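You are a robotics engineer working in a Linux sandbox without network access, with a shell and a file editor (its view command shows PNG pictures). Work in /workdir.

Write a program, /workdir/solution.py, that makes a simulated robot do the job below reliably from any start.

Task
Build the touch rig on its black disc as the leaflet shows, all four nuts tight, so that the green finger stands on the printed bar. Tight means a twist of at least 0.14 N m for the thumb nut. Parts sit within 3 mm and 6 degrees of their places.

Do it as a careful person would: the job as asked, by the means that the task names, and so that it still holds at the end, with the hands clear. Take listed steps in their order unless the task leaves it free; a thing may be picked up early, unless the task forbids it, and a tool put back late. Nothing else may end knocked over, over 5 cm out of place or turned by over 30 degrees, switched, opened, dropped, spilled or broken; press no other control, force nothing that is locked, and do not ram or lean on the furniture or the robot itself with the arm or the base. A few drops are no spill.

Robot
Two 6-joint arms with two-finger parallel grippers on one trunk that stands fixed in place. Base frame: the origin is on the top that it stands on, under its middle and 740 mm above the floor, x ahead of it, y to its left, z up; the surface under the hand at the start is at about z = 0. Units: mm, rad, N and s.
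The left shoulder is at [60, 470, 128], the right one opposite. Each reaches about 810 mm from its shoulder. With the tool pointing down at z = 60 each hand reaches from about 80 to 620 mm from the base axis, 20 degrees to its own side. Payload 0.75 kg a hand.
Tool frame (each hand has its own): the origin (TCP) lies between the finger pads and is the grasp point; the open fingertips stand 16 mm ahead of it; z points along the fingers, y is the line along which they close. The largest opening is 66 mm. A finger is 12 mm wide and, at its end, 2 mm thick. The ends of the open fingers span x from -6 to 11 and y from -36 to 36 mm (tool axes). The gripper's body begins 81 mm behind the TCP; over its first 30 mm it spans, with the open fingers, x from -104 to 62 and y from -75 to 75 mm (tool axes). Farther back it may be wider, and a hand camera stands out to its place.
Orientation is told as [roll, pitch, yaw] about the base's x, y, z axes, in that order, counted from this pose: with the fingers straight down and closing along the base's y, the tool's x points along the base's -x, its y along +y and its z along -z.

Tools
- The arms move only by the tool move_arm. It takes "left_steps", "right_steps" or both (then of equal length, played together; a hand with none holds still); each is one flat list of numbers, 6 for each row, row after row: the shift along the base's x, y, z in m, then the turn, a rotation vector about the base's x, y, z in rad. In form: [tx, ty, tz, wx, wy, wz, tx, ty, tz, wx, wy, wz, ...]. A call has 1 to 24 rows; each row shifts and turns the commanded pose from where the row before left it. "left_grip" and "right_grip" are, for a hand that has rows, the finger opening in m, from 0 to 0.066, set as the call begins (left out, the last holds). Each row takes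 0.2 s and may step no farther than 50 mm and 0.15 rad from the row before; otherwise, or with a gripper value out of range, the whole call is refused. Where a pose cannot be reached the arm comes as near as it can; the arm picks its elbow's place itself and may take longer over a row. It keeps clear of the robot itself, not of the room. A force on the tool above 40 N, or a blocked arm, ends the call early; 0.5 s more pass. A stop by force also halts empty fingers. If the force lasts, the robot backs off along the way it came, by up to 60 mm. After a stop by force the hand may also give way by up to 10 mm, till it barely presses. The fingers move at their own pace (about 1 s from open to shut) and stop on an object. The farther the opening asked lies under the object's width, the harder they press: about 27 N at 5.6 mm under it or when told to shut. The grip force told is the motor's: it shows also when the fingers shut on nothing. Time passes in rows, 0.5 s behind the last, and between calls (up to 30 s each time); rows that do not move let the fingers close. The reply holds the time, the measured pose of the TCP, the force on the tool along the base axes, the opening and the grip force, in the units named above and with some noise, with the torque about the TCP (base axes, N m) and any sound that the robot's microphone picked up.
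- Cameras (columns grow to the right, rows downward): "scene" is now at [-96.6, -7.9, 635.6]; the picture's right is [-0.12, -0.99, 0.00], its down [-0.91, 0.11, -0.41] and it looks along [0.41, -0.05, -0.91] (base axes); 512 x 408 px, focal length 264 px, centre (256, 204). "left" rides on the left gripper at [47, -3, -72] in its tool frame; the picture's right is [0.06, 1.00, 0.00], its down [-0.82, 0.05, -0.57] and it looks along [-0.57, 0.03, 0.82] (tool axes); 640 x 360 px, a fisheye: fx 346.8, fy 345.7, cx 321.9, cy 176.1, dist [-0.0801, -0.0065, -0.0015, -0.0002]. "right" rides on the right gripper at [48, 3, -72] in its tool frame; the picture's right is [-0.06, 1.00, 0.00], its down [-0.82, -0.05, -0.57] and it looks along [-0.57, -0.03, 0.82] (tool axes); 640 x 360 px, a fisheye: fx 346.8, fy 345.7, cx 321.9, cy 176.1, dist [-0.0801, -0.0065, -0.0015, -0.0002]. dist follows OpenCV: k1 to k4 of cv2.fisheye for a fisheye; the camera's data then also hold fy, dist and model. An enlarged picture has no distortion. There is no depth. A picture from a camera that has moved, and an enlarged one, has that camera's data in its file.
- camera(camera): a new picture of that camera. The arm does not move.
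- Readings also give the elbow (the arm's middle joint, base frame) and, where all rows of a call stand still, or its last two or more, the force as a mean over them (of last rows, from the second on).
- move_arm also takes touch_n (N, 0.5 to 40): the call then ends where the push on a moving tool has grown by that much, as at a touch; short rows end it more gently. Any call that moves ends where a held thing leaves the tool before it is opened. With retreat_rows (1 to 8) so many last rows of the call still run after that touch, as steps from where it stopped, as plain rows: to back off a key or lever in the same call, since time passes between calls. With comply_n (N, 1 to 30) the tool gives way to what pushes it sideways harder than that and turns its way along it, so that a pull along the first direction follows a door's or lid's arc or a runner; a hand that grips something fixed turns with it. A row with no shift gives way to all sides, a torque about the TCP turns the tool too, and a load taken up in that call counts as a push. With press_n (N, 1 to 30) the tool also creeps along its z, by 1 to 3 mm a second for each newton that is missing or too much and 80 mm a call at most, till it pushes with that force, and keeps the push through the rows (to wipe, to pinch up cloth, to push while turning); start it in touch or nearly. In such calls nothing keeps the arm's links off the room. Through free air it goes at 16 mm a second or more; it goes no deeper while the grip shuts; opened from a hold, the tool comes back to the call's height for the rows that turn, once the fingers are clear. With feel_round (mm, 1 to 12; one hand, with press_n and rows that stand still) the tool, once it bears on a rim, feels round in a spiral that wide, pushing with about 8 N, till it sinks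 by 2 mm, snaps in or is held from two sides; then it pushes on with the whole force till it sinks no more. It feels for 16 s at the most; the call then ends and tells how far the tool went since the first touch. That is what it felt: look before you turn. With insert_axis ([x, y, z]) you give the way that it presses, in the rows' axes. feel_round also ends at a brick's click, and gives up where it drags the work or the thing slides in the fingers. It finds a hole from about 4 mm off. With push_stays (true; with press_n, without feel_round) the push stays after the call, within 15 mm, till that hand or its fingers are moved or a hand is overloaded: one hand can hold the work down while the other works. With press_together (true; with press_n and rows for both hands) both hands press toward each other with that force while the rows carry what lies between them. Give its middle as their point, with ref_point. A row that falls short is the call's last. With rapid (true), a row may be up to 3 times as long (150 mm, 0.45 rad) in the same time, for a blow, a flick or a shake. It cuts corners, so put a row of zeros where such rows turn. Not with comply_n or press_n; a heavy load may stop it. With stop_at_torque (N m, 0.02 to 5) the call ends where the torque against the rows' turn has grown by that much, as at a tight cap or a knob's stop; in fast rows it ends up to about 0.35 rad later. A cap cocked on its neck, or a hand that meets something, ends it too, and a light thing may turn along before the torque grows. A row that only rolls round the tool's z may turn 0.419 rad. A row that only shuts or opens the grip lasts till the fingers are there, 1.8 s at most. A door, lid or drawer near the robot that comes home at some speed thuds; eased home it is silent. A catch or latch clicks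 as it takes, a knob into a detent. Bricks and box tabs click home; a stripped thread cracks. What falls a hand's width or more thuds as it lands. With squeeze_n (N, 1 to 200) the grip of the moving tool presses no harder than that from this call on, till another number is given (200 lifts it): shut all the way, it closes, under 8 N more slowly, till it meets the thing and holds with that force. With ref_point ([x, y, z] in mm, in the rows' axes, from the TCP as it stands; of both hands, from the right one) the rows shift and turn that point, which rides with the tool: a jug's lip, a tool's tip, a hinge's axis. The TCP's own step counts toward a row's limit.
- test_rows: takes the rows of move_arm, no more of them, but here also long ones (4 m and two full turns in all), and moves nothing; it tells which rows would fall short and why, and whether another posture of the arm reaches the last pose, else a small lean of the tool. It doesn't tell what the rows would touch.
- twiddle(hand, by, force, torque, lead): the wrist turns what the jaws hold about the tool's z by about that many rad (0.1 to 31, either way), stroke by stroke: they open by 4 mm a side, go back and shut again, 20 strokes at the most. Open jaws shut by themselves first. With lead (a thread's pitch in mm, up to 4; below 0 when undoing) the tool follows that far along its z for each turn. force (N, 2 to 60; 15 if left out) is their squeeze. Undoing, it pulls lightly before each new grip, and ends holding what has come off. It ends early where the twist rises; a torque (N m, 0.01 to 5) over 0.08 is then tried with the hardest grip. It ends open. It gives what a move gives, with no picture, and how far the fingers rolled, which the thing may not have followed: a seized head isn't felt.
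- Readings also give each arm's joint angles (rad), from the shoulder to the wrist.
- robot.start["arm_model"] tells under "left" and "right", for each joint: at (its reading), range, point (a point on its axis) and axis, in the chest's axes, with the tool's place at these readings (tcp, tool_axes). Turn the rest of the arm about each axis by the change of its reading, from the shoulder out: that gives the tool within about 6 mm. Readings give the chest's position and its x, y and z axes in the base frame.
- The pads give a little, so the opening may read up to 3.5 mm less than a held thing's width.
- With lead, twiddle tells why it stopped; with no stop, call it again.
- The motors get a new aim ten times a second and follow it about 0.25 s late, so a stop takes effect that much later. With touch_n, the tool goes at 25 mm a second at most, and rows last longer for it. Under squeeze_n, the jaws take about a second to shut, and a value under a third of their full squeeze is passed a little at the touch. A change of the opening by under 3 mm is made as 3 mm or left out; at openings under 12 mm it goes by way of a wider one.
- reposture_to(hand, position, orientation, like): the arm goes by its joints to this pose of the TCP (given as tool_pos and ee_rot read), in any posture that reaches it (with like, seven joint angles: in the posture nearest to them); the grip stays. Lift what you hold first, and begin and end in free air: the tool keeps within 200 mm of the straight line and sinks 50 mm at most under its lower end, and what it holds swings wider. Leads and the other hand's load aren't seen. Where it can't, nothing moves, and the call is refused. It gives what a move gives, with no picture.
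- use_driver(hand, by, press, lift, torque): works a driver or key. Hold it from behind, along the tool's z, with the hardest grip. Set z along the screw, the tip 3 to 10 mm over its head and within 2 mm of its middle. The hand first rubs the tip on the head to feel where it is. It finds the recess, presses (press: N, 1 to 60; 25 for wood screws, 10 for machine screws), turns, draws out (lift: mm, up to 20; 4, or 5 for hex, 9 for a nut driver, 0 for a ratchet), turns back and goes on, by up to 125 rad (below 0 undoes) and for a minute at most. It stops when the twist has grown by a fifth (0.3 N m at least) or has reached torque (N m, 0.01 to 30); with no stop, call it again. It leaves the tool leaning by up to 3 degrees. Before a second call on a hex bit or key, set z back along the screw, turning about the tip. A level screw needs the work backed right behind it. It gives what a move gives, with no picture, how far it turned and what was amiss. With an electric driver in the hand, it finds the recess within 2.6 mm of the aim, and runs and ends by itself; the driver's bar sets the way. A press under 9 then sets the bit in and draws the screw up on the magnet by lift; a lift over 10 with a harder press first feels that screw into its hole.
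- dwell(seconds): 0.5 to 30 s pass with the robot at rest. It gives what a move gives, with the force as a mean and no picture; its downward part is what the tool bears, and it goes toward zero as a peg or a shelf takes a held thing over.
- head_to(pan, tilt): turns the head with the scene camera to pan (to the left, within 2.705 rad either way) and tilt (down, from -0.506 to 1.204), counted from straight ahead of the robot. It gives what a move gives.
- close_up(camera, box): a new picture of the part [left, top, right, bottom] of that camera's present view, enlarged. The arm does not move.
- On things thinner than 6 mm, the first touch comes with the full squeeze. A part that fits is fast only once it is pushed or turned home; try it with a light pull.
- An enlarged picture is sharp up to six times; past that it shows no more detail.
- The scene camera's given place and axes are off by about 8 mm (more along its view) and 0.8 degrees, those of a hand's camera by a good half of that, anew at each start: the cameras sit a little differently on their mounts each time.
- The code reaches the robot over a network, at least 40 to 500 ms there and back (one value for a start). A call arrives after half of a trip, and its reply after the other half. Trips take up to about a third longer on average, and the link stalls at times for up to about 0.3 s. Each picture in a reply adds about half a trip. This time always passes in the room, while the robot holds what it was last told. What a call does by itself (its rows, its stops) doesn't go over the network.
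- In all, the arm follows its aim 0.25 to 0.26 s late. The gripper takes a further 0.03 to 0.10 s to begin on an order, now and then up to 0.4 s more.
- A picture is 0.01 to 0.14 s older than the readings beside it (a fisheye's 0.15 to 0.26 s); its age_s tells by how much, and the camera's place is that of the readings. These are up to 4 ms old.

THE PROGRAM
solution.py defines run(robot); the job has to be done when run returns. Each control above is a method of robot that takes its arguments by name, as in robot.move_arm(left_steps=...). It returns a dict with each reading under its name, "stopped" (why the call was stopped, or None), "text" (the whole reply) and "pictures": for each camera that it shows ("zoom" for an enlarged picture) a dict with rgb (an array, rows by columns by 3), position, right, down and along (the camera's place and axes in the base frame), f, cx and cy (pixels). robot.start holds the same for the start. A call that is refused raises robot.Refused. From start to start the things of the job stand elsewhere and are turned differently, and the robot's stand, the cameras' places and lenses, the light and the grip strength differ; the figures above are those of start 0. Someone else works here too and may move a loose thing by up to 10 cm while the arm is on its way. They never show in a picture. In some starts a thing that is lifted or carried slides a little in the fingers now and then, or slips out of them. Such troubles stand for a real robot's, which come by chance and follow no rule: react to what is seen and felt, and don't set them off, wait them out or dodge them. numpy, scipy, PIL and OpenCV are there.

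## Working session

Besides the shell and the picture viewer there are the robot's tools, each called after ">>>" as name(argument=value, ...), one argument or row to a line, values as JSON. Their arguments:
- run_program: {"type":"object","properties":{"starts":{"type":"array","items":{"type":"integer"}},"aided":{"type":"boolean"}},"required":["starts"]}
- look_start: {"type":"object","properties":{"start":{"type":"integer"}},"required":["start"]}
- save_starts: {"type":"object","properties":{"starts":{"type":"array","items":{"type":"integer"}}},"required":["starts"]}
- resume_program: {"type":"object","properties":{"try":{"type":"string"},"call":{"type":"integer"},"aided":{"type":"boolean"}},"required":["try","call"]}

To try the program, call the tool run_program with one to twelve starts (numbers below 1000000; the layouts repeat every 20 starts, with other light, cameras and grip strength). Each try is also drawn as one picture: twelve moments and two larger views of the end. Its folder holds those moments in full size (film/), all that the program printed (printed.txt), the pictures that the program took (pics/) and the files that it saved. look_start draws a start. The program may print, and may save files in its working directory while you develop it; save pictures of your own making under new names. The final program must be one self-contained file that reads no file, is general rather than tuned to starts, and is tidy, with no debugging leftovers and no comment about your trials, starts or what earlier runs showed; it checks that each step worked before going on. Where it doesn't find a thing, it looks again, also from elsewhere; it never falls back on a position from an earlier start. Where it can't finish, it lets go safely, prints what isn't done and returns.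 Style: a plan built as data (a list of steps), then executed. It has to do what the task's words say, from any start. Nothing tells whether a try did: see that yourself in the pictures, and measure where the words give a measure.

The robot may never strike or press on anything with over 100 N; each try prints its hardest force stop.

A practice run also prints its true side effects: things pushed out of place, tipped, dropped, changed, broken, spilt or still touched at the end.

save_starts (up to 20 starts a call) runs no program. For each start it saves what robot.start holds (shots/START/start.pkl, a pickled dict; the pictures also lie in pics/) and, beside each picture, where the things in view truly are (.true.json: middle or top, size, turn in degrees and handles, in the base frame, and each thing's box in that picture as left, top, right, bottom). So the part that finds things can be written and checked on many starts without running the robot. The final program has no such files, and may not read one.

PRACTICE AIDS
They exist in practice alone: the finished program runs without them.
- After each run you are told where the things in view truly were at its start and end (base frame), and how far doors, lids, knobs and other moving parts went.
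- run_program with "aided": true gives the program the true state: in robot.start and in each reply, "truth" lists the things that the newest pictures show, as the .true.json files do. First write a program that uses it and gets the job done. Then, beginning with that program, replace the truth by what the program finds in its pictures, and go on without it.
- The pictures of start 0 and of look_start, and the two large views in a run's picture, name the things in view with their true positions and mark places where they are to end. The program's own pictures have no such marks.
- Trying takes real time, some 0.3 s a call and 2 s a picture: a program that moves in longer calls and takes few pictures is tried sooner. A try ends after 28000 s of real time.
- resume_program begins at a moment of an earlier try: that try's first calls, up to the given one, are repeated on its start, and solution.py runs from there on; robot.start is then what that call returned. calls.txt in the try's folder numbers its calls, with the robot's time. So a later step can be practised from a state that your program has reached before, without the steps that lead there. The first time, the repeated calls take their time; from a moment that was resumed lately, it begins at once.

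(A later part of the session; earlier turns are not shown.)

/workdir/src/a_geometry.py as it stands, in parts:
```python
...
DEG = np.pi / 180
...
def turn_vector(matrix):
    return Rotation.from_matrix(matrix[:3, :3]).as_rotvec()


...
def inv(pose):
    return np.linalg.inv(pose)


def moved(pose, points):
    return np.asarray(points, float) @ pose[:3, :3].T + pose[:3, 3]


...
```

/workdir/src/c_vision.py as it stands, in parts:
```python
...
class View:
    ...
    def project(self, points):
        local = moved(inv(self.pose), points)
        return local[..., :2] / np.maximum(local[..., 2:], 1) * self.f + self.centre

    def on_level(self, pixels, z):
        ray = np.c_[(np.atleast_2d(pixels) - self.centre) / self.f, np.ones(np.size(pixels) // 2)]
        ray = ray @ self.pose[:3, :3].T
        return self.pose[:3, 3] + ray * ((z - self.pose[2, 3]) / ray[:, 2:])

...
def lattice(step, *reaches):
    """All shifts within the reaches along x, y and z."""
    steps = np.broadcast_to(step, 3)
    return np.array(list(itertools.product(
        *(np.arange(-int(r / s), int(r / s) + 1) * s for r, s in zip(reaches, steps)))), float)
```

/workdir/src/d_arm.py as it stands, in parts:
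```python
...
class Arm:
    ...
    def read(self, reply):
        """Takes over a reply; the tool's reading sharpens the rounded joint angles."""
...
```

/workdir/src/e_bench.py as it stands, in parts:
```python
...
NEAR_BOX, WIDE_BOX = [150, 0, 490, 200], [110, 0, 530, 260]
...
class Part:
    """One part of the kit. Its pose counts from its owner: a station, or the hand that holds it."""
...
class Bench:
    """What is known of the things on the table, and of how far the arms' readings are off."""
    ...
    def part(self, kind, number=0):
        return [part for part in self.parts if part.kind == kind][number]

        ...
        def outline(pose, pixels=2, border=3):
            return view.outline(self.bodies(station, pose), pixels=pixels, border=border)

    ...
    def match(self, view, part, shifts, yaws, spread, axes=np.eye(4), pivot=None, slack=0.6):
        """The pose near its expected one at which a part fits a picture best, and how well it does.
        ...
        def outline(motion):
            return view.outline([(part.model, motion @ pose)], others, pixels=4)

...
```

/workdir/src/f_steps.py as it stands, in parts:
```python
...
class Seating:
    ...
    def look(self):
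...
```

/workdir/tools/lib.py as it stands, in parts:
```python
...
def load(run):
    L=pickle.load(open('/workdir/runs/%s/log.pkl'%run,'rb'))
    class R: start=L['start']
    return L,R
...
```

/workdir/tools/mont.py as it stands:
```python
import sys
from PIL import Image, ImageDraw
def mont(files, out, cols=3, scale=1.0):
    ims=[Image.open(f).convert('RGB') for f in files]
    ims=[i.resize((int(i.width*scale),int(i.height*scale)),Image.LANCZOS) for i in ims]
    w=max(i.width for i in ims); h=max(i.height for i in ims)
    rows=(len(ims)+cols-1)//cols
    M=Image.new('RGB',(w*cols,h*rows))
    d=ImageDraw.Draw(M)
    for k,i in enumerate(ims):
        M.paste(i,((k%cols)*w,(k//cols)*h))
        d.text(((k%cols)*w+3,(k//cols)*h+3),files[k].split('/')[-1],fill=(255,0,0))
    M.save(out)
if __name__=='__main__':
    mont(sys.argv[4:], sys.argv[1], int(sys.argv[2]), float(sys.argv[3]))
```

```bash
cd /workdir && cat src/f_steps.py src/z_dev.py
```

```text
# ---------------------------------------------------------------- handling

PARKED = {'left': at(280, 340, 190) @ DOWN, 'right': at(300, -380, 220) @ DOWN}
PAD = 2.0
PITCH, STROKE, TIGHT = 1.0, 2.7, 0.27


def piece_ends(bodies):
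    """The middles of the ends of all solid pieces, each with the piece's radius."""
    return np.array([[*moved(pose, (x, y, z)), np.hypot(half_x, half_y * (kind == 'box'))]
                     for model, pose in bodies for kind, x, y, foot, top, half_x, half_y in model
                     if kind in SOLID for z in (foot, top)])


def travel(bench, arm, goal, opening=None):
    """Takes the hand to a pose: up, across above all that stands on the way, and down."""
    start = arm.tool
    load = piece_ends(bench.bodies(arm.side) + [([rod(arm.opening / 2 + 20, 0, TIPS)], start)])
    radius = (np.linalg.norm(load[:, :2] - start[:2, 3], axis=1) + load[:, 3]).max()
    things = piece_ends([body for station in bench.stations for body in bench.bodies(station)])
    line = np.linspace(start[:2, 3], goal[:2, 3], 30)
    near = np.linalg.norm(things[:, None, :2] - line, axis=2).min(1) < radius + things[:, 3]
    level = things[near, 2].max(initial=0) + 22 + start[2, 3] - load[:, 2].min()
    poses = [raised(pose, max(level - pose[2, 3], least)) for pose, least in ((start, 0), (goal, 8))]
    arm.move(*poses, goal, opening=opening)


def overview(bench, arm, station):
    middle = moved(bench.stations[station], (*BASES[station][0][1:3], 0))
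    travel(bench, arm, at(max(middle[0] + 20, 170), middle[1], 170) @ DOWN)
    bench.look(arm, station, WIDE_BOX)
    bench.known.add((arm.side, station))


def grasp_pose(bench, part, yaw, lean=0.0):
    kind = KINDS[part.kind]
    return bench.pose_of(part) @ at(z=kind.tips, yaw=yaw) @ DOWN @ frame(turn([0, -lean, 0])) @ at(-PAD, 0, -TIPS)


def lean_for(arm, place):
    """How far the hand has to lean toward its shoulder to reach a place."""
    away = norm((place[:3, 3] - arm.points[0])[:2]) + 0.25 * max(place[2, 3] - 40, 0)
    return np.arcsin(np.clip((away - 515) / 270, 0, 0.5))


def locate(bench, arm, part):
    if not bench.find_standing(bench.look(arm, part.owner), part):
        raise Trouble(f'the {part.kind} is not where it was')


def take_hold(bench, arm, part, yaws, lean=0.0):
    """Grips a standing part, with the first of the hand's yaws that the arm reaches."""
    kind = KINDS[part.kind]
    above = part.height - kind.tips

    def grasp(yaw, height):
        return raised(grasp_pose(bench, part, yaw, lean), height)

    travel(bench, arm, grasp(yaws[0], above + 22), kind.width + 10)
    yaw = next((yaw for yaw in yaws if arm.reaches(grasp(yaw, above + 22), grasp(yaw, -6))), None)
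    if yaw is None:
        raise Trouble(f'the {part.kind} is out of reach')
    if yaw != yaws[0]:
        arm.move(grasp(yaw, above + 30), grasp(yaw, above + 18))
    locate(bench, arm, part)
    arm.sink(grasp(yaw, above + 4), TIPS * UP, 1.5, 3)
    arm.sink(grasp(yaw, 0), TIPS * UP, 0.8)
    arm.grip(0)
    note('grip', opening=arm.opening, off=gap(grasp(yaw, 0), arm.tool)[:3], yaw=yaw / DEG, lean=lean / DEG)
    if abs(arm.opening - kind.width + 1.5) > 3:
        raise Trouble(f'the fingers missed the {part.kind}')
    bench.put(part, bench.pose_of(part), arm.side)
    arm.held, arm.held_yaw = part, yaw
    bench.find_held(arm.picture(NEAR_BOX), arm, fresh=True)
    note('held', at=part.pose[:3, 3], up=part.pose[:3, 2] / DEG)


def let_go(bench, arm, pose):
    """Opens the fingers and lifts the hand off the part, which is expected to end at the pose."""
    part, kind = arm.held, KINDS[arm.held.kind]
    arm.grip(kind.width + 12)
    bench.put(part, pose, 'disc')
    arm.held = None
    arm.move(raised(arm.tool, part.height - kind.tips + 15), pace=8)


def pick(bench, arm, part, place):
    kind = KINDS[part.kind]
    lean, yaws = lean_for(arm, raised(place, kind.tips)), (90,)
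    if part.kind == 'locating pin' and norm(gap(bench.pose_of(bench.part('collared post')), bench.pose_of(part))[:2]) < 90:
        lean = -22 * DEG
    elif lean < 4 * DEG or 90 not in kind.yaws:
        lean, yaws = 0, kind.yaws
    take_hold(bench, arm, part, arm.handed * DEG * np.array(yaws), lean)
    arm.move(raised(arm.tool, kind.lift + 6), pace=5)


def seat_pose(bench, arm, place):
    """The tool's pose that brings the held part to a place, turned as suits the hand."""
    part, kind = arm.held, KINDS[arm.held.kind]
    spare = wrapped(yaw_of(place @ inv(part.pose)) - yaw_of(bench.stations['disc']) - arm.held_yaw)
    part.pose = part.pose @ at(yaw=spare - wrapped(spare, kind.period * DEG) if kind.period else spare)
    return place @ inv(part.pose)


def place_of(bench, step):
    return (bench.stations['disc'] if step.on == 'disc' else bench.pose_of(bench.part(step.on))) @ step.place


class Seating:
    """The way of a held part down to its place."""

    def __init__(self, bench, arm, step):
        self.bench, self.arm, self.step = bench, arm, step
        self.part, self.kind = bench.part(step.kind, step.number), KINDS[step.kind]

    def goal(self, height):
        return raised(seat_pose(self.bench, self.arm, place_of(self.bench, self.step)), height)

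    @property
    def miss(self):
        return gap(self.bench.pose_of(self.part), place_of(self.bench, self.step))

    @property
    def height(self):
        return self.miss[2]

    def look(self):
        bench, arm = self.bench, self.arm
        loose = bench.part(self.step.on) if self.step.on in ('printed bar', 'finger arm') else None
        view = bench.look(arm, 'disc')
        if loose and not bench.find_standing(view, loose):
            raise Trouble(f'the {loose.kind} has moved')
        if not bench.find_held(view, arm):
            raise Trouble(f'the {self.part.kind} is not seen in the fingers')
        note('seen', d=self.miss[:3], r=self.miss[3:] / DEG, F=arm.force)

    def approach(self):
        travel(self.bench, self.arm, self.goal(self.kind.depth + 24))
        self.look()
        self.arm.sink(self.goal(self.kind.depth + 9), self.part.pose[:3, 3], 1.5, 3)

    def align(self, gate):
        """Brings the part exactly over its place, a little above the gate's height."""
        askew = (0.35 if self.kind.period == 180 else 1.2) * DEG
        for allowed in (0.6, 0.7, 0.8, 1.0):
            self.look()
            off = self.arm.sink(self.goal(gate + 2.5), self.part.pose[:3, 3], 0.4, askew=askew)
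            note('aligned', d=self.miss[:3], r=self.miss[3:] / DEG, F=self.arm.force)
            if off < allowed:
                return
            self.rise(gate)
        raise Trouble(f'the hand does not come to rest over the place of the {self.part.kind}')

    def rise(self, gate):
        self.arm.move(self.goal(gate + 14), self.goal(gate + 9), pace=6)

    def push(self, down_to=0.0):
        """Lowers the part until it is there or blocked."""
        stalls = 0
        while self.height > down_to + 1.2 and stalls < 2:
            before = self.height
            if stalls:
                self.arm.press(3)
            else:
                self.arm.nudge(self.goal(max(before - 6, down_to - 0.5)), self.part.pose[:3, 3], 0.6, pressing=True)
            stalls = stalls + 1 if before - self.height < 1.5 else 0
            note('push', d=self.miss[:3], r=self.miss[3:] / DEG, F=self.arm.force)

    def feel(self):
        reply = self.arm.play_rows(np.zeros(12), press_n=6, feel_round=2, insert_axis=[0, 0, -1])
        self.arm.aim = self.arm.joints
        note('felt', x=reply['stopped'])

    def release(self, rise=0):
        """Lets go, and looks whether the part has come to its place or is up to so much higher."""
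        let_go(self.bench, self.arm, place_of(self.bench, self.step))
        seen = self.bench.find_standing(self.bench.look(self.arm, 'disc', but=self.part), self.part, rise=rise)
        note('PLACED ' + self.part.kind, d=self.miss[:3], r=self.miss[3:] / DEG, seen=seen)
        if not seen:
            raise Trouble(f'the {self.part.kind} is not seen at its place')


def fetch(bench, arm, step):
    seating = Seating(bench, arm, step)
    if arm.held is None:
        if (arm.side, seating.part.owner) not in bench.known:
            overview(bench, arm, seating.part.owner)
        pick(bench, arm, seating.part, place_of(bench, step))
    seating.approach()
    return seating


# ---------------------------------------------------------------- the steps

def plug(bench, arm, step):
    """Puts a part onto a peg or into a hole, feeling for the fit where it is blocked."""
    seating = fetch(bench, arm, step)
    gate = seating.kind.depth
    for attempt in range(5):
        seating.align(gate)
        seating.push()
        seating.look()
        if seating.height > 1.5 and attempt % 2 == 0:
            seating.feel()
            seating.push()
            seating.look()
        if seating.height < 1.8:
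            return seating.release()
        gate = seating.height
        seating.rise(gate)
    raise Trouble(f'the {step.kind} does not go in')


def lay(bench, arm, step):
    """Lays a part down loosely."""
    seating = fetch(bench, arm, step)
    seating.align(-0.5)
    seating.release()


def stir_bar(bench, arm):
    """Moves the bar in small circles on its plate, so that hanging pins find their holes."""
    bar, plate = bench.part('printed bar'), bench.part('upper plate')
    take_hold(bench, arm, bar, [arm.handed * 90 * DEG])
    middle = raised(seat_pose(bench, arm, bench.pose_of(plate) @ at(z=6)), 0)
    arm.relax()
    arm.nudge(raised(middle, arm.tool[2, 3] - middle[2, 3]), bar.pose[:3, 3])
    angle = np.linspace(0, 6 * np.pi, 25)
    spiral = 2.0 * np.sin(angle / 6)[:, None] * np.c_[np.cos(angle), np.sin(angle)]
    arm.play_rows(np.c_[np.diff(spiral, axis=0) / 1000, np.zeros((24, 4))])
    note('stirred', d=gap(bench.pose_of(bar), bench.pose_of(plate))[:3], F=arm.force)
    let_go(bench, arm, bench.pose_of(plate) @ at(z=6))
    locate(bench, arm, bar)


def drop_pin(bench, arm, step):
    """Starts a pin in its hole and lets it slide home: a push on it would tip the loose stack."""
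    seating = fetch(bench, arm, step)
    gate, pin = seating.kind.depth, seating.part
    arm.grip(0, squeeze=1)
    for _ in range(4):
        seating.align(gate)
        seating.push(gate - 3.5)
        seating.look()
        if seating.height < gate - 2:
            break
        seating.rise(gate)
    else:
        raise Trouble('the pin does not go in')
    seating.release(rise=10)
    for _ in range(3):
        if seating.height < 1.5:
            return
        watch = arm.tool
        stir_bar(bench, arm)
        travel(bench, arm, watch)
        bench.put(pin, place_of(bench, step))
        bench.find_standing(bench.look(arm, 'disc', but=pin), pin, rise=10)
        note('PIN', d=seating.miss[:3])
    raise Trouble('the pin does not slide home')


def tighten(bench, arm, step):
    """Runs a nut down in whole turns of the wrist, then slowly on to well over the twist asked."""
    nut = bench.part(step.kind, step.number)

    def grasp():
        middle = bench.pose_of(nut)[:3, 3]
        return at(*middle[:2], 33.5 + 0.3 * (middle[2] - 28) + TIPS, yaw_of(arm.tool)) @ DOWN

    def turn_left():
        view = bench.look(arm, 'disc', but=nut)
        pose, support = bench.match(view, nut, lattice(0.5, 0, 0, 3), [0], [0.1, 0.1, 3, LEVEL, LEVEL, LEVEL])
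        if support < 0.5:
            raise Trouble('the nut is not seen on its stud')
        height = pose[2, 3] - step.place[2, 3]
        nut.pose = raised(step.place, height)
        note('nut', up=height, miss=arm.miss(grasp(), TIPS * UP), tilt=gap(grasp(), arm.tool)[3:5] / DEG)
        return height / PITCH * 2 * np.pi

    travel(bench, arm, raised(grasp(), 36), 28)
    arm.roll(0.3 - arm.wound)
    arm.true_spindle(-3)
    turn_left()
    arm.sink(raised(grasp(), 15), TIPS * UP, 1.5, 3)
    arm.sink(raised(grasp(), 1), TIPS * UP, 0.8)
    arm.relax()
    for _ in range(12):
        left = turn_left()
        for _ in range(4):
            miss = arm.miss(grasp(), TIPS * UP)
            if norm(miss[:2]) < 1 and abs(miss[2]) < 1.8:
                break
            arm.nudge(grasp(), TIPS * UP, 0.8)
            if abs(miss[2]) > 1.5:
                arm.relax()
        arm.grip(0)
        if left > 0.5:
            arm.roll(min(left - 0.3, STROKE - arm.wound), stop_at_torque=0.2)
        twists = [0.0, arm.twist]
        while arm.wound < STROKE - 0.1 and np.mean(twists[-2:]) < TIGHT:
            arm.roll(0.35 if twists[-1] < 0.1 else 0.12, still=2)
            twists.append(arm.twist)
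        note('stroke', twists=np.array(twists), w=arm.opening, miss=arm.miss(grasp(), TIPS * UP))
        arm.grip(28)
        if np.mean(twists[-2:]) >= TIGHT and turn_left() < 2 * np.pi:
            arm.move(raised(arm.tool, 30), pace=8, opening=32)
            arm.roll(-arm.wound)
            return
        arm.roll((-STROKE - arm.wound) / 2)
        arm.true_spindle(-STROKE - arm.wound)
    raise Trouble('the nut does not get tight')


def draw_out(bench, arm, step):
    """Takes the finger arm, by the end wall of its square hole, from beside the shoulder to where it can be gripped."""
    part = bench.part(step.kind)

    def pinch(aside, height, pose=None):
        wall = (bench.pose_of(part) if pose is None else pose) @ at(43, aside, part.height + height, 90 * DEG)
        return wall @ DOWN @ frame(turn([0, 22 * DEG, 0])) @ at(-PAD, 0, -TIPS)

    for _ in range(4):
        if bench.pose_of(part)[1, 3] > -305:
            return
        travel(bench, arm, pinch(30, 45), 26)
        locate(bench, arm, part)
        arm.move(pinch(8, 22), opening=13)
        aside = next((aside for aside in (0, 1.5, 3) if arm.reaches(pinch(aside, 8), pinch(aside, -5))), None)
        if aside is None:
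            raise Trouble(f'the {part.kind} is out of reach')
        locate(bench, arm, part)
        arm.sink(pinch(aside + 2, 7), TIPS * UP, 1.5, 3)
        arm.sink(pinch(aside, aside - 3), TIPS * UP, 1.0, 0.7)
        note('pinch', aside=aside, miss=arm.miss(pinch(aside, -3), TIPS * UP), F=arm.force)
        arm.grip(0)
        note('pinch', w=arm.opening)
        end = bench.stations[step.on] @ step.place
        if arm.opening > 2:
            arm.move(pinch(aside + 2, 3), pinch(aside + 35, 3), pinch(aside, 3, end), pace=6)
            arm.sink(pinch(aside, aside - 2, end), TIPS * UP, 5)
            bench.put(part, end)
        note('pinch', w=arm.opening)
        arm.grip(13)
        arm.move(arm.tool @ at(z=-45), pace=8)
        arm.move(pinch(35, 70), opening=40)
        view = bench.look(arm, step.on, WIDE_BOX, but=part)
        pose, support = bench.match(view, part, lattice(2, 40, 90, 0), np.arange(-45, 46, 3) * DEG,
                                    [50, 50, 0.05, LEVEL, LEVEL, 1], slack=2)
        if support < 0.5:
            raise Trouble(f'the {part.kind} is not seen')
        bench.put(part, pose)
    raise Trouble(f'the {part.kind} does not come out')


# ---------------------------------------------------------------- the plan

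Step = namedtuple('Step', 'action kind number hand on place')

PLAN = (
    [Step(plug, 'spacer', i, 'left', 'disc', at(*stud, 10)) for i, stud in enumerate(STUDS)]
    + [Step(plug, 'lower plate', 0, 'left', 'disc', at(z=22))]
    + [Step(plug, 'thumb nut', i, 'left', 'disc', at(*stud, 33)) for i, stud in enumerate(STUDS)]
    + [Step(tighten, 'thumb nut', i, 'left' if y > 0 else 'right', 'disc', at(x, y, 28)) for i, (x, y) in enumerate(STUDS)]
    + [Step(plug, 'load cell', 0, 'left', 'lower plate', at(z=-4)),
       Step(plug, 'upper plate', 0, 'right', 'load cell', at(z=28)),
       Step(lay, 'printed bar', 0, 'right', 'upper plate', at(z=6))]
    + [Step(drop_pin, 'locating pin', i, 'right', 'printed bar', at(*hole, -5.5)) for i, hole in enumerate(PIN_HOLES)]
    + [Step(plug, 'collared post', 0, 'right', 'disc', at(66, 0, 10)),
       Step(draw_out, 'finger arm', 0, 'right', 'tray B', at(78, -30, 7)),
       Step(plug, 'finger arm', 0, 'right', 'collared post', at(-33, 0, 94)),
       Step(plug, 'test finger', 0, 'right', 'finger arm', at(-33, 0, -23))]
)


def get_ready(bench):
    view = View(bench.robot.start['pictures']['scene'])
    for station in REGIONS:
        bench.survey(view, station)
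    for side, tray in (('right', 'tray B'), ('left', 'tray A')):
        arm = bench.arms[side]
        arm.move(at(220, arm.tool[1, 3], 220) @ DOWN, PARKED[side])
        arm.find_fingers(NEAR_BOX)


def do_step(bench, step):
    arm = bench.arms[step.hand]
    for other in bench.arms.values():
        if other is not arm and norm(gap(other.tool, PARKED[other.side])[:3]) > 60:
            travel(bench, other, PARKED[other.side])
    if (arm.side, 'disc') not in bench.known:
        overview(bench, arm, 'disc')
    step.action(bench, arm, step)


def run(robot):
    bench = Bench(robot)
    get_ready(bench)
    for step in PLAN:
        do_step(bench, step)


# ================================================================ development only
import base64, os, pickle, time, traceback, zlib
np.set_printoptions(precision=2, suppress=True, linewidth=200)
DEV = dict(n=0, t=0, truth=None, pic=None, log=open('notes.txt', 'w'), calls=[])


def note(tag, view=None, outline=None, **values):
    def show(v):
        if isinstance(v, np.ndarray):
            return '[' + ' '.join('%.2f' % x if abs(x) < 3 else '%.1f' % x for x in v.ravel()) + ']'
        return '%.2f' % v if isinstance(v, (float, np.floating)) else str(v)
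    print('%d %.0fs %s' % (DEV['n'], DEV['t'], tag), *('%s=%s' % (k, show(v)) for k, v in values.items()), file=DEV['log'], flush=True)
    if view is not None:
        if not hasattr(view, 'drawn'):
            view.drawn = np.clip(255 * (view.rgb / 255.) ** .7, 0, 255).astype(np.uint8)[..., ::-1].copy()
            view.drawn[cv2.morphologyEx(view.blocked, cv2.MORPH_GRADIENT, np.ones((2, 2), np.uint8)) > 0] = (160, 80, 0)
        for u in view.project(outline[0]):
            cv2.circle(view.drawn, tuple(np.clip(u * 16, -1e5, 1e5).astype(int).tolist()), 12, (0, 0, 255) if tag.startswith('match') else (0, 255, 0), -1, cv2.LINE_AA, 4)
        cv2.imwrite('o%04d.jpg' % DEV['n'], view.drawn, [1, 88])
        DEV['calls'].append(('view', DEV['n'], tag, view.pose.copy()))


def extra(reply):
    return {k: v for k, v in reply.items() if not k.startswith(('left_', 'right_', 'chest', 'head')) and k not in ('text', 'pictures', 'truth', 'time_s') and v is not None}


class Spy:
    def __init__(self, robot):
        self.inner, self.start, self.Refused = robot, robot.start, robot.Refused

    def __getattr__(self, name):
        def call(**k):
            r = getattr(self.inner, name)(**k)
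            DEV['n'] += 1
            DEV['t'] = r.get('time_s', DEV['t'])
            DEV['truth'] = r.get('truth') or DEV['truth']
            DEV['calls'].append((name, DEV['n'], k, {a: b for a, b in r.items() if a not in ('pictures', 'text')},
                                 dump_state() if name in ('close_up', 'camera') else None))
            return r
        return call


def dump_state():
    b = DEV['bench']
    return pickle.dumps(dict(
        bench={k: v for k, v in vars(b).items() if k not in ('robot', 'arms', 'parts')},
        parts=[{k: v for k, v in vars(p).items() if k != 'model'} for p in b.parts],
        arms={s: {k: (b.parts.index(v) if k == 'held' and v else v) for k, v in vars(a).items() if k != 'robot'} for s, a in b.arms.items()}))


def load_state(b, blob):
    s = pickle.loads(blob)
    vars(b).update(s['bench'])
    b.parts = [Part(d['kind'], d['owner'], d['pose']) for d in s['parts']]
    for p, d in zip(b.parts, s['parts']):
        vars(p).update(d)
    for side, d in s['arms'].items():
        vars(b.arms[side]).update(d)
        if 'held' in d:
            b.arms[side].held = None if d['held'] is None else b.parts[d['held']]


def run(robot):
    robot = Spy(robot)
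    if STATE:
        blank = dict(rgb=np.zeros((9, 9, 3), np.uint8), f=1, cx=1, cy=1, right=[1, 0, 0], down=[0, 1, 0], along=[0, 0, 1], position=[0, 0, 0])
        robot.start = dict(robot.start, pictures=dict(left=blank, right=blank, scene=blank))
    bench = DEV['bench'] = Bench(robot)
    states = {}
    try:
        if STATE:
            load_state(bench, zlib.decompress(base64.b64decode(STATE)))
            DEV['n'] = CALL
        else:
            get_ready(bench)
        experiment(bench)
        for i, step in enumerate(PLAN):
            if i in STEPS:
                note('STEP %d %s' % (i, step.kind), cpu=time.process_time())
                do_step(bench, step)
                states[i] = (DEV['n'], dump_state())
    except Exception as e:
        note('FAILED ' + traceback.format_exc())
        print('FAILED', DEV['n'], repr(e))
    print('done', list(states), 'calls', DEV['n'], 'cpu %.0f' % time.process_time())
    pickle.dump(dict(states=states, calls=DEV['calls'], start={k: v for k, v in robot.start.items()}), open('log.pkl', 'wb'))
```

```bash
cd /workdir && ls runs | tail -20; ls runs/025_start2 runs/025_start2/film; cat runs/025_start2/notes.txt | cut -c1-200; cat tools/build.py; cat tools/tr.py; cat tools/lib.py
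```

```text
012_start1
013_start1
014_start0
014_start1
014_start2
015_start1
015_start2
015_start3
016_start3
017_start3
018_start3
019_start3
020_start0
020_start1
020_start2
021_start2
022_start2
023_start2
024_start2
025_start2
runs/025_start2:
calls.txt
film
film.png
log.pkl
notes.txt
o0547.jpg
o0550.jpg
o0561.jpg
o0565.jpg
o0573.jpg
o0577.jpg
o0579.jpg
o0589.jpg
o0591.jpg
o0594.jpg
pics
printed.txt
solution.py

runs/025_start2/film:
00_450s.png
01_475s.png
02_501s.png
03_529s.png
04_559s.png
05_590s.png
06_625s.png
07_658s.png
08_696s.png
09_733s.png
10_777s.png
11_781s.png
544 0s STEP 21 finger arm cpu=0.43
547 699s look tray B support=0.82 n=1 d=[0.12 -2.83 0.25] r=[0.23 0.56 -0.24] sd=[0.18 0.13 0.19]
547 699s match finger arm support=0.97 d=[-0.02 -0.00 -0.01] r=[0.00 -0.00 0.08]
550 701s look tray B support=0.88 n=1 d=[0.59 -0.47 0.08] r=[0.09 -0.16 -0.13] sd=[0.15 0.07 0.25]
550 701s match finger arm support=0.99 d=[-0.01 -0.03 -0.00] r=[0.00 -0.00 0.06]
554 707s pinch aside=0 miss=[-0.20 -0.71 0.19] F=[-2.60 -2.10 11.9]
555 708s pinch w=5.10
557 714s pinch w=5.10
561 719s look tray B support=0.88 n=5 d=[-11.4 -8.5 -0.34] r=[0.05 -0.01 3.1] sd=[0.61 0.54 0.30]
561 719s match finger arm support=0.82 d=[-7.4 -9.3 0.00] r=[-0.00 0.00 5.7]
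561 719s STEP 22 finger arm cpu=2.86
565 728s look tray B support=0.89 n=1 d=[-1.32 -1.54 3.2] r=[-0.82 -1.28 0.04] sd=[0.12 0.15 0.21]
565 728s match finger arm support=0.99 d=[0.02 -0.01 0.00] r=[-0.00 0.00 -0.05]
572 736s grip opening=24.20 off=[0.47 1.17 1.72] yaw=0.00 lean=0.00
573 736s match finger arm support=0.90 d=[1.55 -0.99 -0.36] r=[0.08 0.23 -0.15]
573 736s held at=[2.95 0.20 18.9] up=[-0.12 -0.16 -57.3]
577 745s look disc support=0.53 n=5 d=[13.6 8.4 -5.7] r=[1.56 0.33 -0.83] sd=[0.27 0.36 0.62]
577 745s match finger arm support=0.95 d=[0.28 0.01 -0.24] r=[0.00 0.22 0.05]
577 745s seen d=[14.0 8.4 33.4] r=[0.19 0.88 -0.86] F=[2.00 2.50 5.5]
579 748s look disc support=0.95 n=1 d=[-0.51 0.31 -3.0] r=[0.00 -0.13 -0.91] sd=[0.18 0.22 0.15]
579 748s match finger arm support=0.96 d=[0.01 0.03 -0.03] r=[0.04 0.02 -0.04]
579 748s seen d=[1.49 1.65 29.0] r=[-0.05 0.20 -0.95] F=[7.4 17.8 2.70]
580 750s aligned d=[0.36 -0.03 28.1] r=[0.27 -0.35 -0.20] F=[6.8 15.9 2.30]
581 751s push d=[-0.40 -0.43 23.1] r=[0.27 -0.34 -0.11] F=[6.6 16.2 2.40]
582 752s push d=[-0.66 -0.77 18.5] r=[0.39 -0.32 -0.01] F=[6.2 15.2 0.80]
583 754s push d=[-0.39 -1.64 14.3] r=[0.38 -0.32 0.05] F=[4.3 10.3 -0.70]
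584 755s push d=[-0.56 -1.80 9.2] r=[0.62 -0.21 -0.00] F=[6.2 14.3 0.80]
585 756s push d=[-1.25 -2.39 5.7] r=[0.59 -0.15 0.13] F=[0.50 3.6 4.1]
586 757s push d=[-0.54 -1.67 2.97] r=[0.51 -0.16 0.11] F=[-4.8 -9.1 -0.70]
587 758s push d=[-0.40 -1.43 2.94] r=[0.52 -0.17 0.21] F=[-3.6 -7.1 0.30]
588 759s push d=[0.17 -0.28 1.84] r=[0.74 -0.26 0.21] F=[-1.70 -3.1 1.30]
589 759s look disc support=0.92 n=1 d=[0.01 0.38 0.08] r=[-0.18 0.02 -0.13] sd=[0.09 0.06 0.08]
589 759s match finger arm support=0.95 d=[-0.00 -0.00 0.02] r=[0.00 0.01 -0.01]
589 759s seen d=[0.17 0.03 1.89] r=[0.58 -0.24 0.10] F=[-1.70 -3.1 1.30]
590 777s felt x=None
591 777s look disc support=0.78 n=1 d=[0.19 -0.71 0.11] r=[0.31 -0.01 0.08] sd=[0.08 0.13 0.08]
591 777s match finger arm support=0.89 d=[0.20 -0.11 0.01] r=[0.01 -1.46 0.60]
591 777s seen d=[0.44 2.54 -2.71] r=[2.00 -1.68 -0.82] F=[-2.40 5.0 17.6]
594 780s look disc support=0.73 n=1 d=[-0.05 0.20 0.02] r=[0.04 0.10 -0.03] sd=[0.09 0.09 0.11]
594 780s match finger arm support=0.50 d=[-2.93 0.89 -0.01] r=[-0.00 0.00 0.29]
594 780s PLACED finger arm d=[0.00 0.00 0.00] r=[-0.00 0.00 0.00] seen=False
594 780s FAILED Traceback (most recent call last):
  File "solution.py", line 1320, in run
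    do_step(bench, step)
    ~~~~~~~^^^^^^^^^^^^^
  File "solution.py", line 1231, in do_step
    step.action(bench, arm, step)
    ~~~~~~~~~~~^^^^^^^^^^^^^^^^^^
  File "solution.py", line 1046, in plug
    return seating.release()
           ~~~~~~~~~~~~~~~^^
  File "solution.py", line 1018, in release
    raise Trouble(f'the {self.part.kind} is not seen at its place')
<run_path>.Trouble: the finger arm is not seen at its place

"""build.py final | build.py dev STEPS [run_folder (after_step | cCALL) [experiment.py]]"""
import sys,glob,pickle,base64,zlib,ast
body=''.join(open(f).read() for f in sorted(glob.glob('/workdir/src/[a-y]_*.py')))
if sys.argv[1]=='final':
    lines=body.split('\n'); drop=set()
    for n in ast.walk(ast.parse(body)):
        if isinstance(n,ast.Expr) and isinstance(n.value,ast.Call) and getattr(n.value.func,'id','')=='note': drop|=set(range(n.lineno-1,n.end_lineno))
    body='\n'.join(l for i,l in enumerate(lines) if i not in drop)
else:
    body+=open('/workdir/src/z_dev.py').read()+'\nSTEPS = %r\n'%list(eval(sys.argv[2]))
    if len(sys.argv)>3 and sys.argv[3]!='-':
        L=pickle.load(open('/workdir/runs/%s/log.pkl'%sys.argv[3],'rb'))
        if sys.argv[4][0]=='c': n=int(sys.argv[4][1:]); s=[c[4] for c in L['calls'] if c[1]==n and c[0]!='view'][0]
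        else: n,s=L['states'][int(sys.argv[4])]
        body+='CALL = %d\nSTATE = %r\n'%(n,base64.b64encode(zlib.compress(s))); print('resume at call',n)
    else: body+='STATE = None\n'
    body+=open(sys.argv[5]).read() if len(sys.argv)>5 else 'def experiment(bench): pass\n'
compile(body,'solution.py','exec'); open('/workdir/solution.py','w').write(body)
exec(open('/workdir/tools/lib.py').read())
L,R=load(sys.argv[1]); lo,hi=int(sys.argv[2]),int(sys.argv[3]); names=sys.argv[4:]; last=None
for c in L['calls']:
    if c[0]!='view' and lo<=c[1]<=hi and c[3].get('truth'):
        s=' | '.join('%s %s yaw %d tilt %d z %s'%(t['name'][-5:],fm(t['centre'],'%d'),t['yaw'],t['tilt'],fm(t['foot_top_z'],'%d')) for t in c[3]['truth'] if any(n in t['name'] for n in names) and not ('pin' in t['name'] and t['centre'][2]==22))
        if s!=last: print(c[1],c[0][:5],s)
        last=s
import pickle,os,sys,glob,time
def note(*a,**k): pass
exec(''.join(open(f).read() for f in sorted(glob.glob('/workdir/src/[a-y]_*.py'))))
np.set_printoptions(precision=1,suppress=True,linewidth=220)
def load(run):
    L=pickle.load(open('/workdir/runs/%s/log.pkl'%run,'rb'))
    class R: start=L['start']
    return L,R
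def fm(v,f='%5.1f'): return ' '.join(f%x for x in v)
```

View /workdir/start0/pics/000_scene.png

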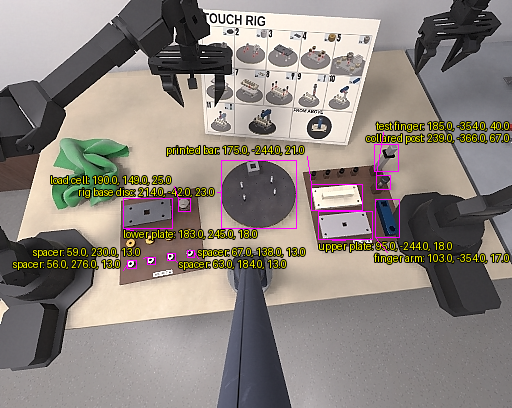

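```bash
cd /workdir && python3 tools/mont.py /tmp/m.png 3 0.7 runs/025_start2/o0547.jpg runs/025_start2/o0550.jpg runs/025_start2/o0561.jpg runs/025_start2/o0589.jpg runs/025_start2/o0591.jpg runs/025_start2/o0594.jpg; python3 tools/tr.py 025_start2 540 600 tray arm finger post; ls pics | head -30
```

```text
545 move_  post 263 -27 70 yaw -85 tilt 0 z 10 130 | r arm 81 -351 17 yaw -90 tilt 0 z 7 27 | inger 163 -351 40 yaw -90 tilt 0 z 7 73
555 move_  post 263 -27 70 yaw -85 tilt 0 z 10 130 | r arm 81 -351 17 yaw -91 tilt 1 z 7 27 | inger 163 -351 40 yaw -90 tilt 0 z 7 73
556 move_  post 263 -27 70 yaw -85 tilt 0 z 10 130 | r arm 149 -271 18 yaw -89 tilt 2 z 7 29 | inger 166 -340 40 yaw -93 tilt 0 z 7 73
557 move_  post 263 -27 70 yaw -85 tilt 0 z 10 130 | r arm 150 -270 18 yaw -89 tilt 2 z 7 29 | inger 166 -340 40 yaw -93 tilt 0 z 7 73
558 move_  post 263 -27 70 yaw -85 tilt 0 z 10 130 | r arm 150 -270 17 yaw -88 tilt 0 z 7 27 | inger 166 -339 40 yaw -93 tilt 0 z 7 73
559 move_  post 263 -27 70 yaw -85 tilt 0 z 10 130 | r arm 150 -269 17 yaw -87 tilt 0 z 7 27 | inger 166 -339 40 yaw -93 tilt 0 z 7 73
572 move_  post 263 -27 70 yaw -85 tilt 0 z 10 130 | r arm 150 -272 17 yaw -87 tilt 0 z 7 27 | inger 166 -339 40 yaw -93 tilt 0 z 7 73
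574 move_  post 263 -27 70 yaw -85 tilt 0 z 10 130 | r arm 151 -269 30 yaw -87 tilt 1 z 20 41 | inger 166 -339 40 yaw -93 tilt 0 z 7 73
575 move_  post 263 -27 70 yaw -85 tilt 0 z 10 130 | r arm 239 -32 155 yaw -87 tilt 1 z 144 165 | inger 166 -339 40 yaw -93 tilt 0 z 7 73
576 move_  post 263 -27 70 yaw -85 tilt 0 z 10 130 | r arm 243 -22 146 yaw -87 tilt 1 z 135 156 | inger 166 -339 40 yaw -93 tilt 0 z 7 73
578 move_  post 263 -27 70 yaw -85 tilt 0 z 10 130 | r arm 231 -29 144 yaw -86 tilt 1 z 133 154 | inger 166 -339 40 yaw -93 tilt 0 z 7 73
580 move_  post 263 -27 70 yaw -85 tilt 0 z 10 130 | r arm 230 -30 143 yaw -85 tilt 1 z 133 153 | inger 166 -339 40 yaw -93 tilt 0 z 7 73
581 move_  post 263 -27 70 yaw -85 tilt 0 z 10 130 | r arm 229 -31 138 yaw -85 tilt 1 z 128 148 | inger 166 -339 40 yaw -93 tilt 0 z 7 73
582 move_  post 263 -28 70 yaw -85 tilt 1 z 10 130 | r arm 229 -31 133 yaw -85 tilt 1 z 123 144 | inger 166 -339 40 yaw -93 tilt 0 z 7 73
583 move_  post 263 -28 70 yaw -85 tilt 1 z 10 130 | r arm 229 -32 129 yaw -85 tilt 0 z 119 139 | inger 166 -339 40 yaw -93 tilt 0 z 7 73
584 move_  post 263 -28 70 yaw -85 tilt 1 z 10 130 | r arm 229 -32 124 yaw -85 tilt 0 z 114 134 | inger 166 -339 40 yaw -93 tilt 0 z 7 73
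585 move_  post 262 -28 70 yaw -85 tilt 2 z 10 130 | r arm 229 -33 121 yaw -85 tilt 0 z 111 131 | inger 166 -339 40 yaw -93 tilt 0 z 7 73
586 move_  post 263 -28 70 yaw -85 tilt 1 z 10 130 | r arm 229 -32 118 yaw -85 tilt 0 z 108 128 | inger 166 -339 40 yaw -93 tilt 0 z 7 73
587 move_  post 263 -28 70 yaw -85 tilt 1 z 10 130 | r arm 230 -32 118 yaw -85 tilt 0 z 108 128 | inger 166 -339 40 yaw -93 tilt 0 z 7 73
588 move_  post 263 -27 70 yaw -85 tilt 0 z 10 130 | r arm 230 -31 117 yaw -85 tilt 0 z 107 127 | inger 166 -339 40 yaw -93 tilt 0 z 7 73
589 close  post 263 -27 70 yaw -85 tilt 0 z 10 130 | r arm 230 -30 117 yaw -85 tilt 0 z 106 127 | inger 166 -339 40 yaw -93 tilt 0 z 7 73
590 move_  post 263 -26 70 yaw -85 tilt 1 z 10 130 | r arm 230 -28 113 yaw -86 tilt 3 z 100 125 | inger 166 -339 40 yaw -93 tilt 0 z 7 73
592 move_  post 262 -26 70 yaw -85 tilt 2 z 10 130 | r arm 227 -29 112 yaw -85 tilt 3 z 99 125 | inger 166 -339 40 yaw -93 tilt 0 z 7 73
```

View /tmp/m.png

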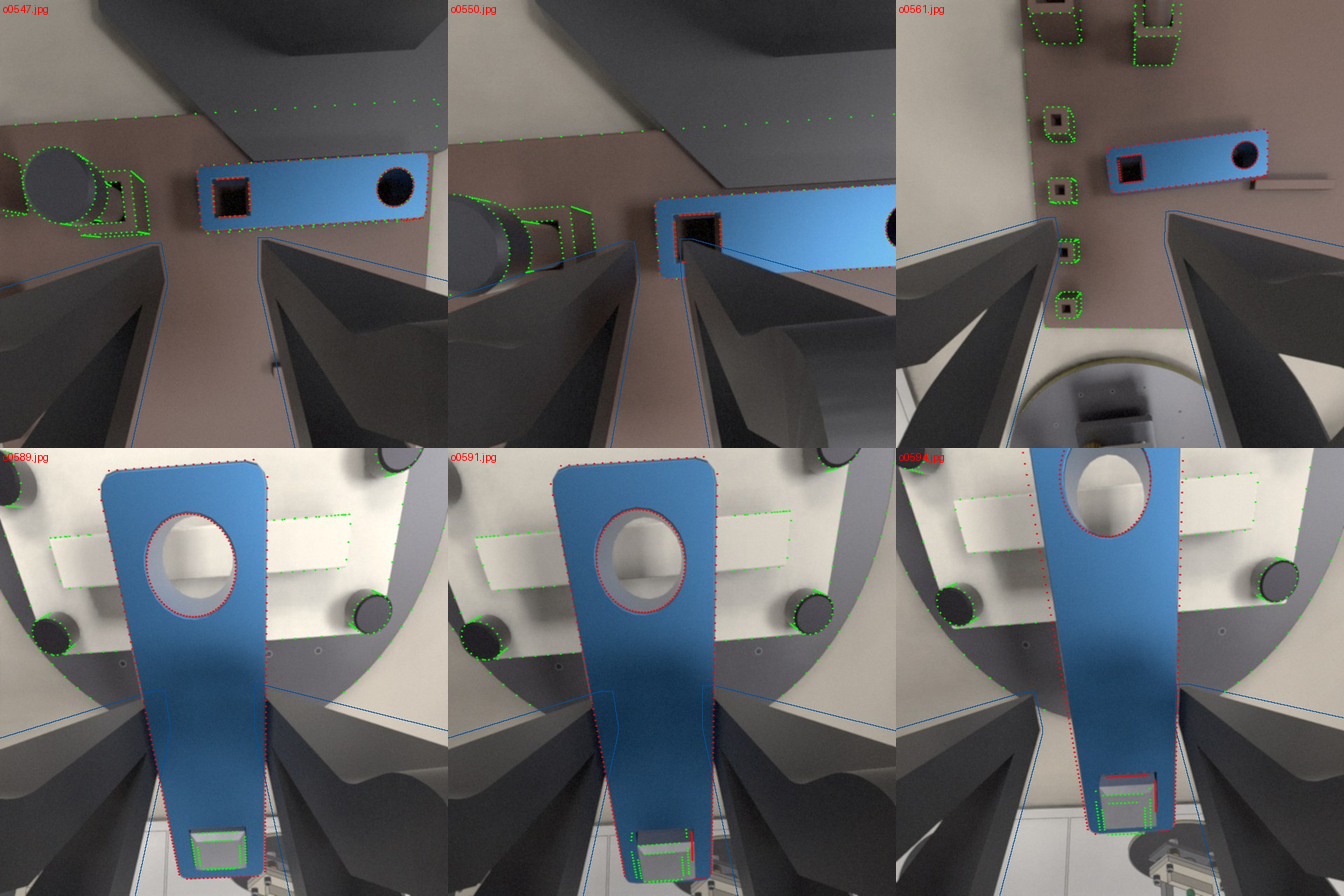

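```bash
cd /workdir && ls runs/025_start2/pics | head -30; tail -5 runs/025_start2/calls.txt | cut -c1-200; cat > tools/vw.py <<'EOF'
# helpers: restore bench + view at a close_up call of a run
exec(open('/workdir/tools/lib.py').read())
import json
from PIL import Image
def restore(run, n, LR=None):
    L,R=LR or load(run)
    calls=[c for c in L['calls'] if c[0] in('close_up','camera')]
    i=[c[1] for c in calls].index(n); c=calls[i]
    blank=dict(rgb=np.zeros((9,9,3),np.uint8),f=1,cx=1,cy=1,right=[1,0,0],down=[0,1,0],along=[0,0,1],position=[0,0,0])
    class R2: start=dict(L['start'],pictures=dict(left=blank,right=blank,scene=blank))
    b=Bench(R2); s=pickle.loads(c[4]); vars(b).update(s['bench'])
    b.parts=[Part(d['kind'],d['owner'],d['pose']) for d in s['parts']]
    for p,d in zip(b.parts,s['parts']): vars(p).update(d)
    for side,d in s['arms'].items():
        vars(b.arms[side]).update(d); b.arms[side].held=None if d['held'] is None else b.parts[d['held']]
    zs=[c2 for c2 in calls if c2[0]=='close_up']; files=sorted(glob.glob('/workdir/runs/%s/pics/*zoom.*g'%run),key=lambda f:int(os.path.basename(f).split('_')[0]))
    f=files[len(files)-len(zs)+[z[1] for z in zs].index(n)]
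    pic=json.load(open(os.path.splitext(f)[0]+'.json')); pic['rgb']=np.array(Image.open(f).convert('RGB'))
    class Rb:
        def close_up(self,**k): return dict(pictures=dict(zoom=pic))
    b.robot=Rb()
    for a in b.arms.values(): a.robot=b.robot
    return b,c,pic
def note(tag,view=None,outline=None,**v):
    if QUIET[0]: return
    print(tag,*('%s=%s'%(k,np.round(x,2) if isinstance(x,(float,np.ndarray,np.floating)) else x) for k,x in v.items()))
    if view is not None:
        if not hasattr(view,'drawn'): view.drawn=np.clip(255*(view.rgb/255.)**.7,0,255).astype(np.uint8)[...,::-1].copy()
        for u in view.project(outline[0]): cv2.circle(view.drawn,tuple(np.clip(u*16,-1e5,1e5).astype(int).tolist()),12,(0,0,255) if tag.startswith('match') else (0,255,0),-1,cv2.LINE_AA,4)
QUIET=[0]
EOF
cat runs/025_start2/pics/$(ls runs/025_start2/pics | grep zoom.json | head -1)
```

```text
598_zoom.json
598_zoom.png
602_zoom.json
602_zoom.png
605_zoom.json
605_zoom.png
616_zoom.json
616_zoom.png
620_zoom.json
620_zoom.png
629_zoom.json
629_zoom.png
633_zoom.json
633_zoom.png
635_zoom.json
635_zoom.png
645_zoom.json
645_zoom.png
648_zoom.json
648_zoom.png
651_zoom.json
651_zoom.png
590 777.2 s move_arm
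591 777.3 s close_up
592 778.9 s move_arm
593 780.5 s move_arm
594 780.7 s close_up
{"position": [219.4, -33.5, 240.2], "right": [-0.008, 0.9992, 0.0379], "down": [0.8352, -0.0141, 0.5497], "along": [0.5499, 0.036, -0.8344], "f": 504.2, "cx": 324.4, "cy": 467.0, "age_s": 0.204}
```

```bash
cd /workdir && cat > /tmp/t1.py <<'EOF'
exec(open('/workdir/tools/vw.py').read())
LR=load('025_start2')
b,c,pic=restore('025_start2',561,LR)
a=b.arms['right']; p=b.part('finger arm')
v=b.look(a,'tray B',WIDE_BOX,but=p)
for px in ([1256-896,180],[1328-896,178],[1256-896,187],[1332-896,187]):
    print(moved(inv(b.stations['tray B']),v.on_level(np.array(px)/0.7,15)))
b,c,pic=restore('025_start2',594,LR)
a=b.arms['right']; p=b.part('finger arm')
v=b.look(a,'disc',but=p)
pose,s=b.match(v,p,lattice((0.5,0.5,1),5,3,3),np.arange(-3,4)*DEG,[3,3,2,0.03,0.05,0.05])
print(inv(b.stations['disc'])@pose, turn_vector(inv(b.stations['disc'])@pose)/DEG)
print('post', b.part('collared post').pose[:3,3], turn_vector(b.part('collared post').pose)/DEG)
cv2.imwrite('/tmp/a.png',v.drawn)
EOF
python3 /tmp/t1.py
```

```text
look tray B support=0.88 n=5 d=[-11.4  -8.5  -0.3] r=[ 0.1 -0.   3.1] sd=[0.6 0.5 0.3]
[[ 24.1 -30.4  15. ]]
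[[-21.4 -30.9  15. ]]
[[ 23.8 -26.1  15. ]]
[[-24.8 -25.4  15. ]]
look disc support=0.73 n=1 d=[-0.1  0.2  0. ] r=[ 0.   0.1 -0. ] sd=[0.1 0.1 0.1]
match finger arm support=0.98 d=[-2.1  1.4 -2.8] r=[ 1.  -2.5  0.3]
[[  1.   -0.   -0.   31.3]
 [ -0.    1.   -0.    1.6]
 [  0.    0.    1.  101.2]
 [  0.    0.    0.    1. ]] [ 0.9 -2.6  0. ]
post [66.1 -0.  10. ] [ 0.1  0.  -0.3]
```

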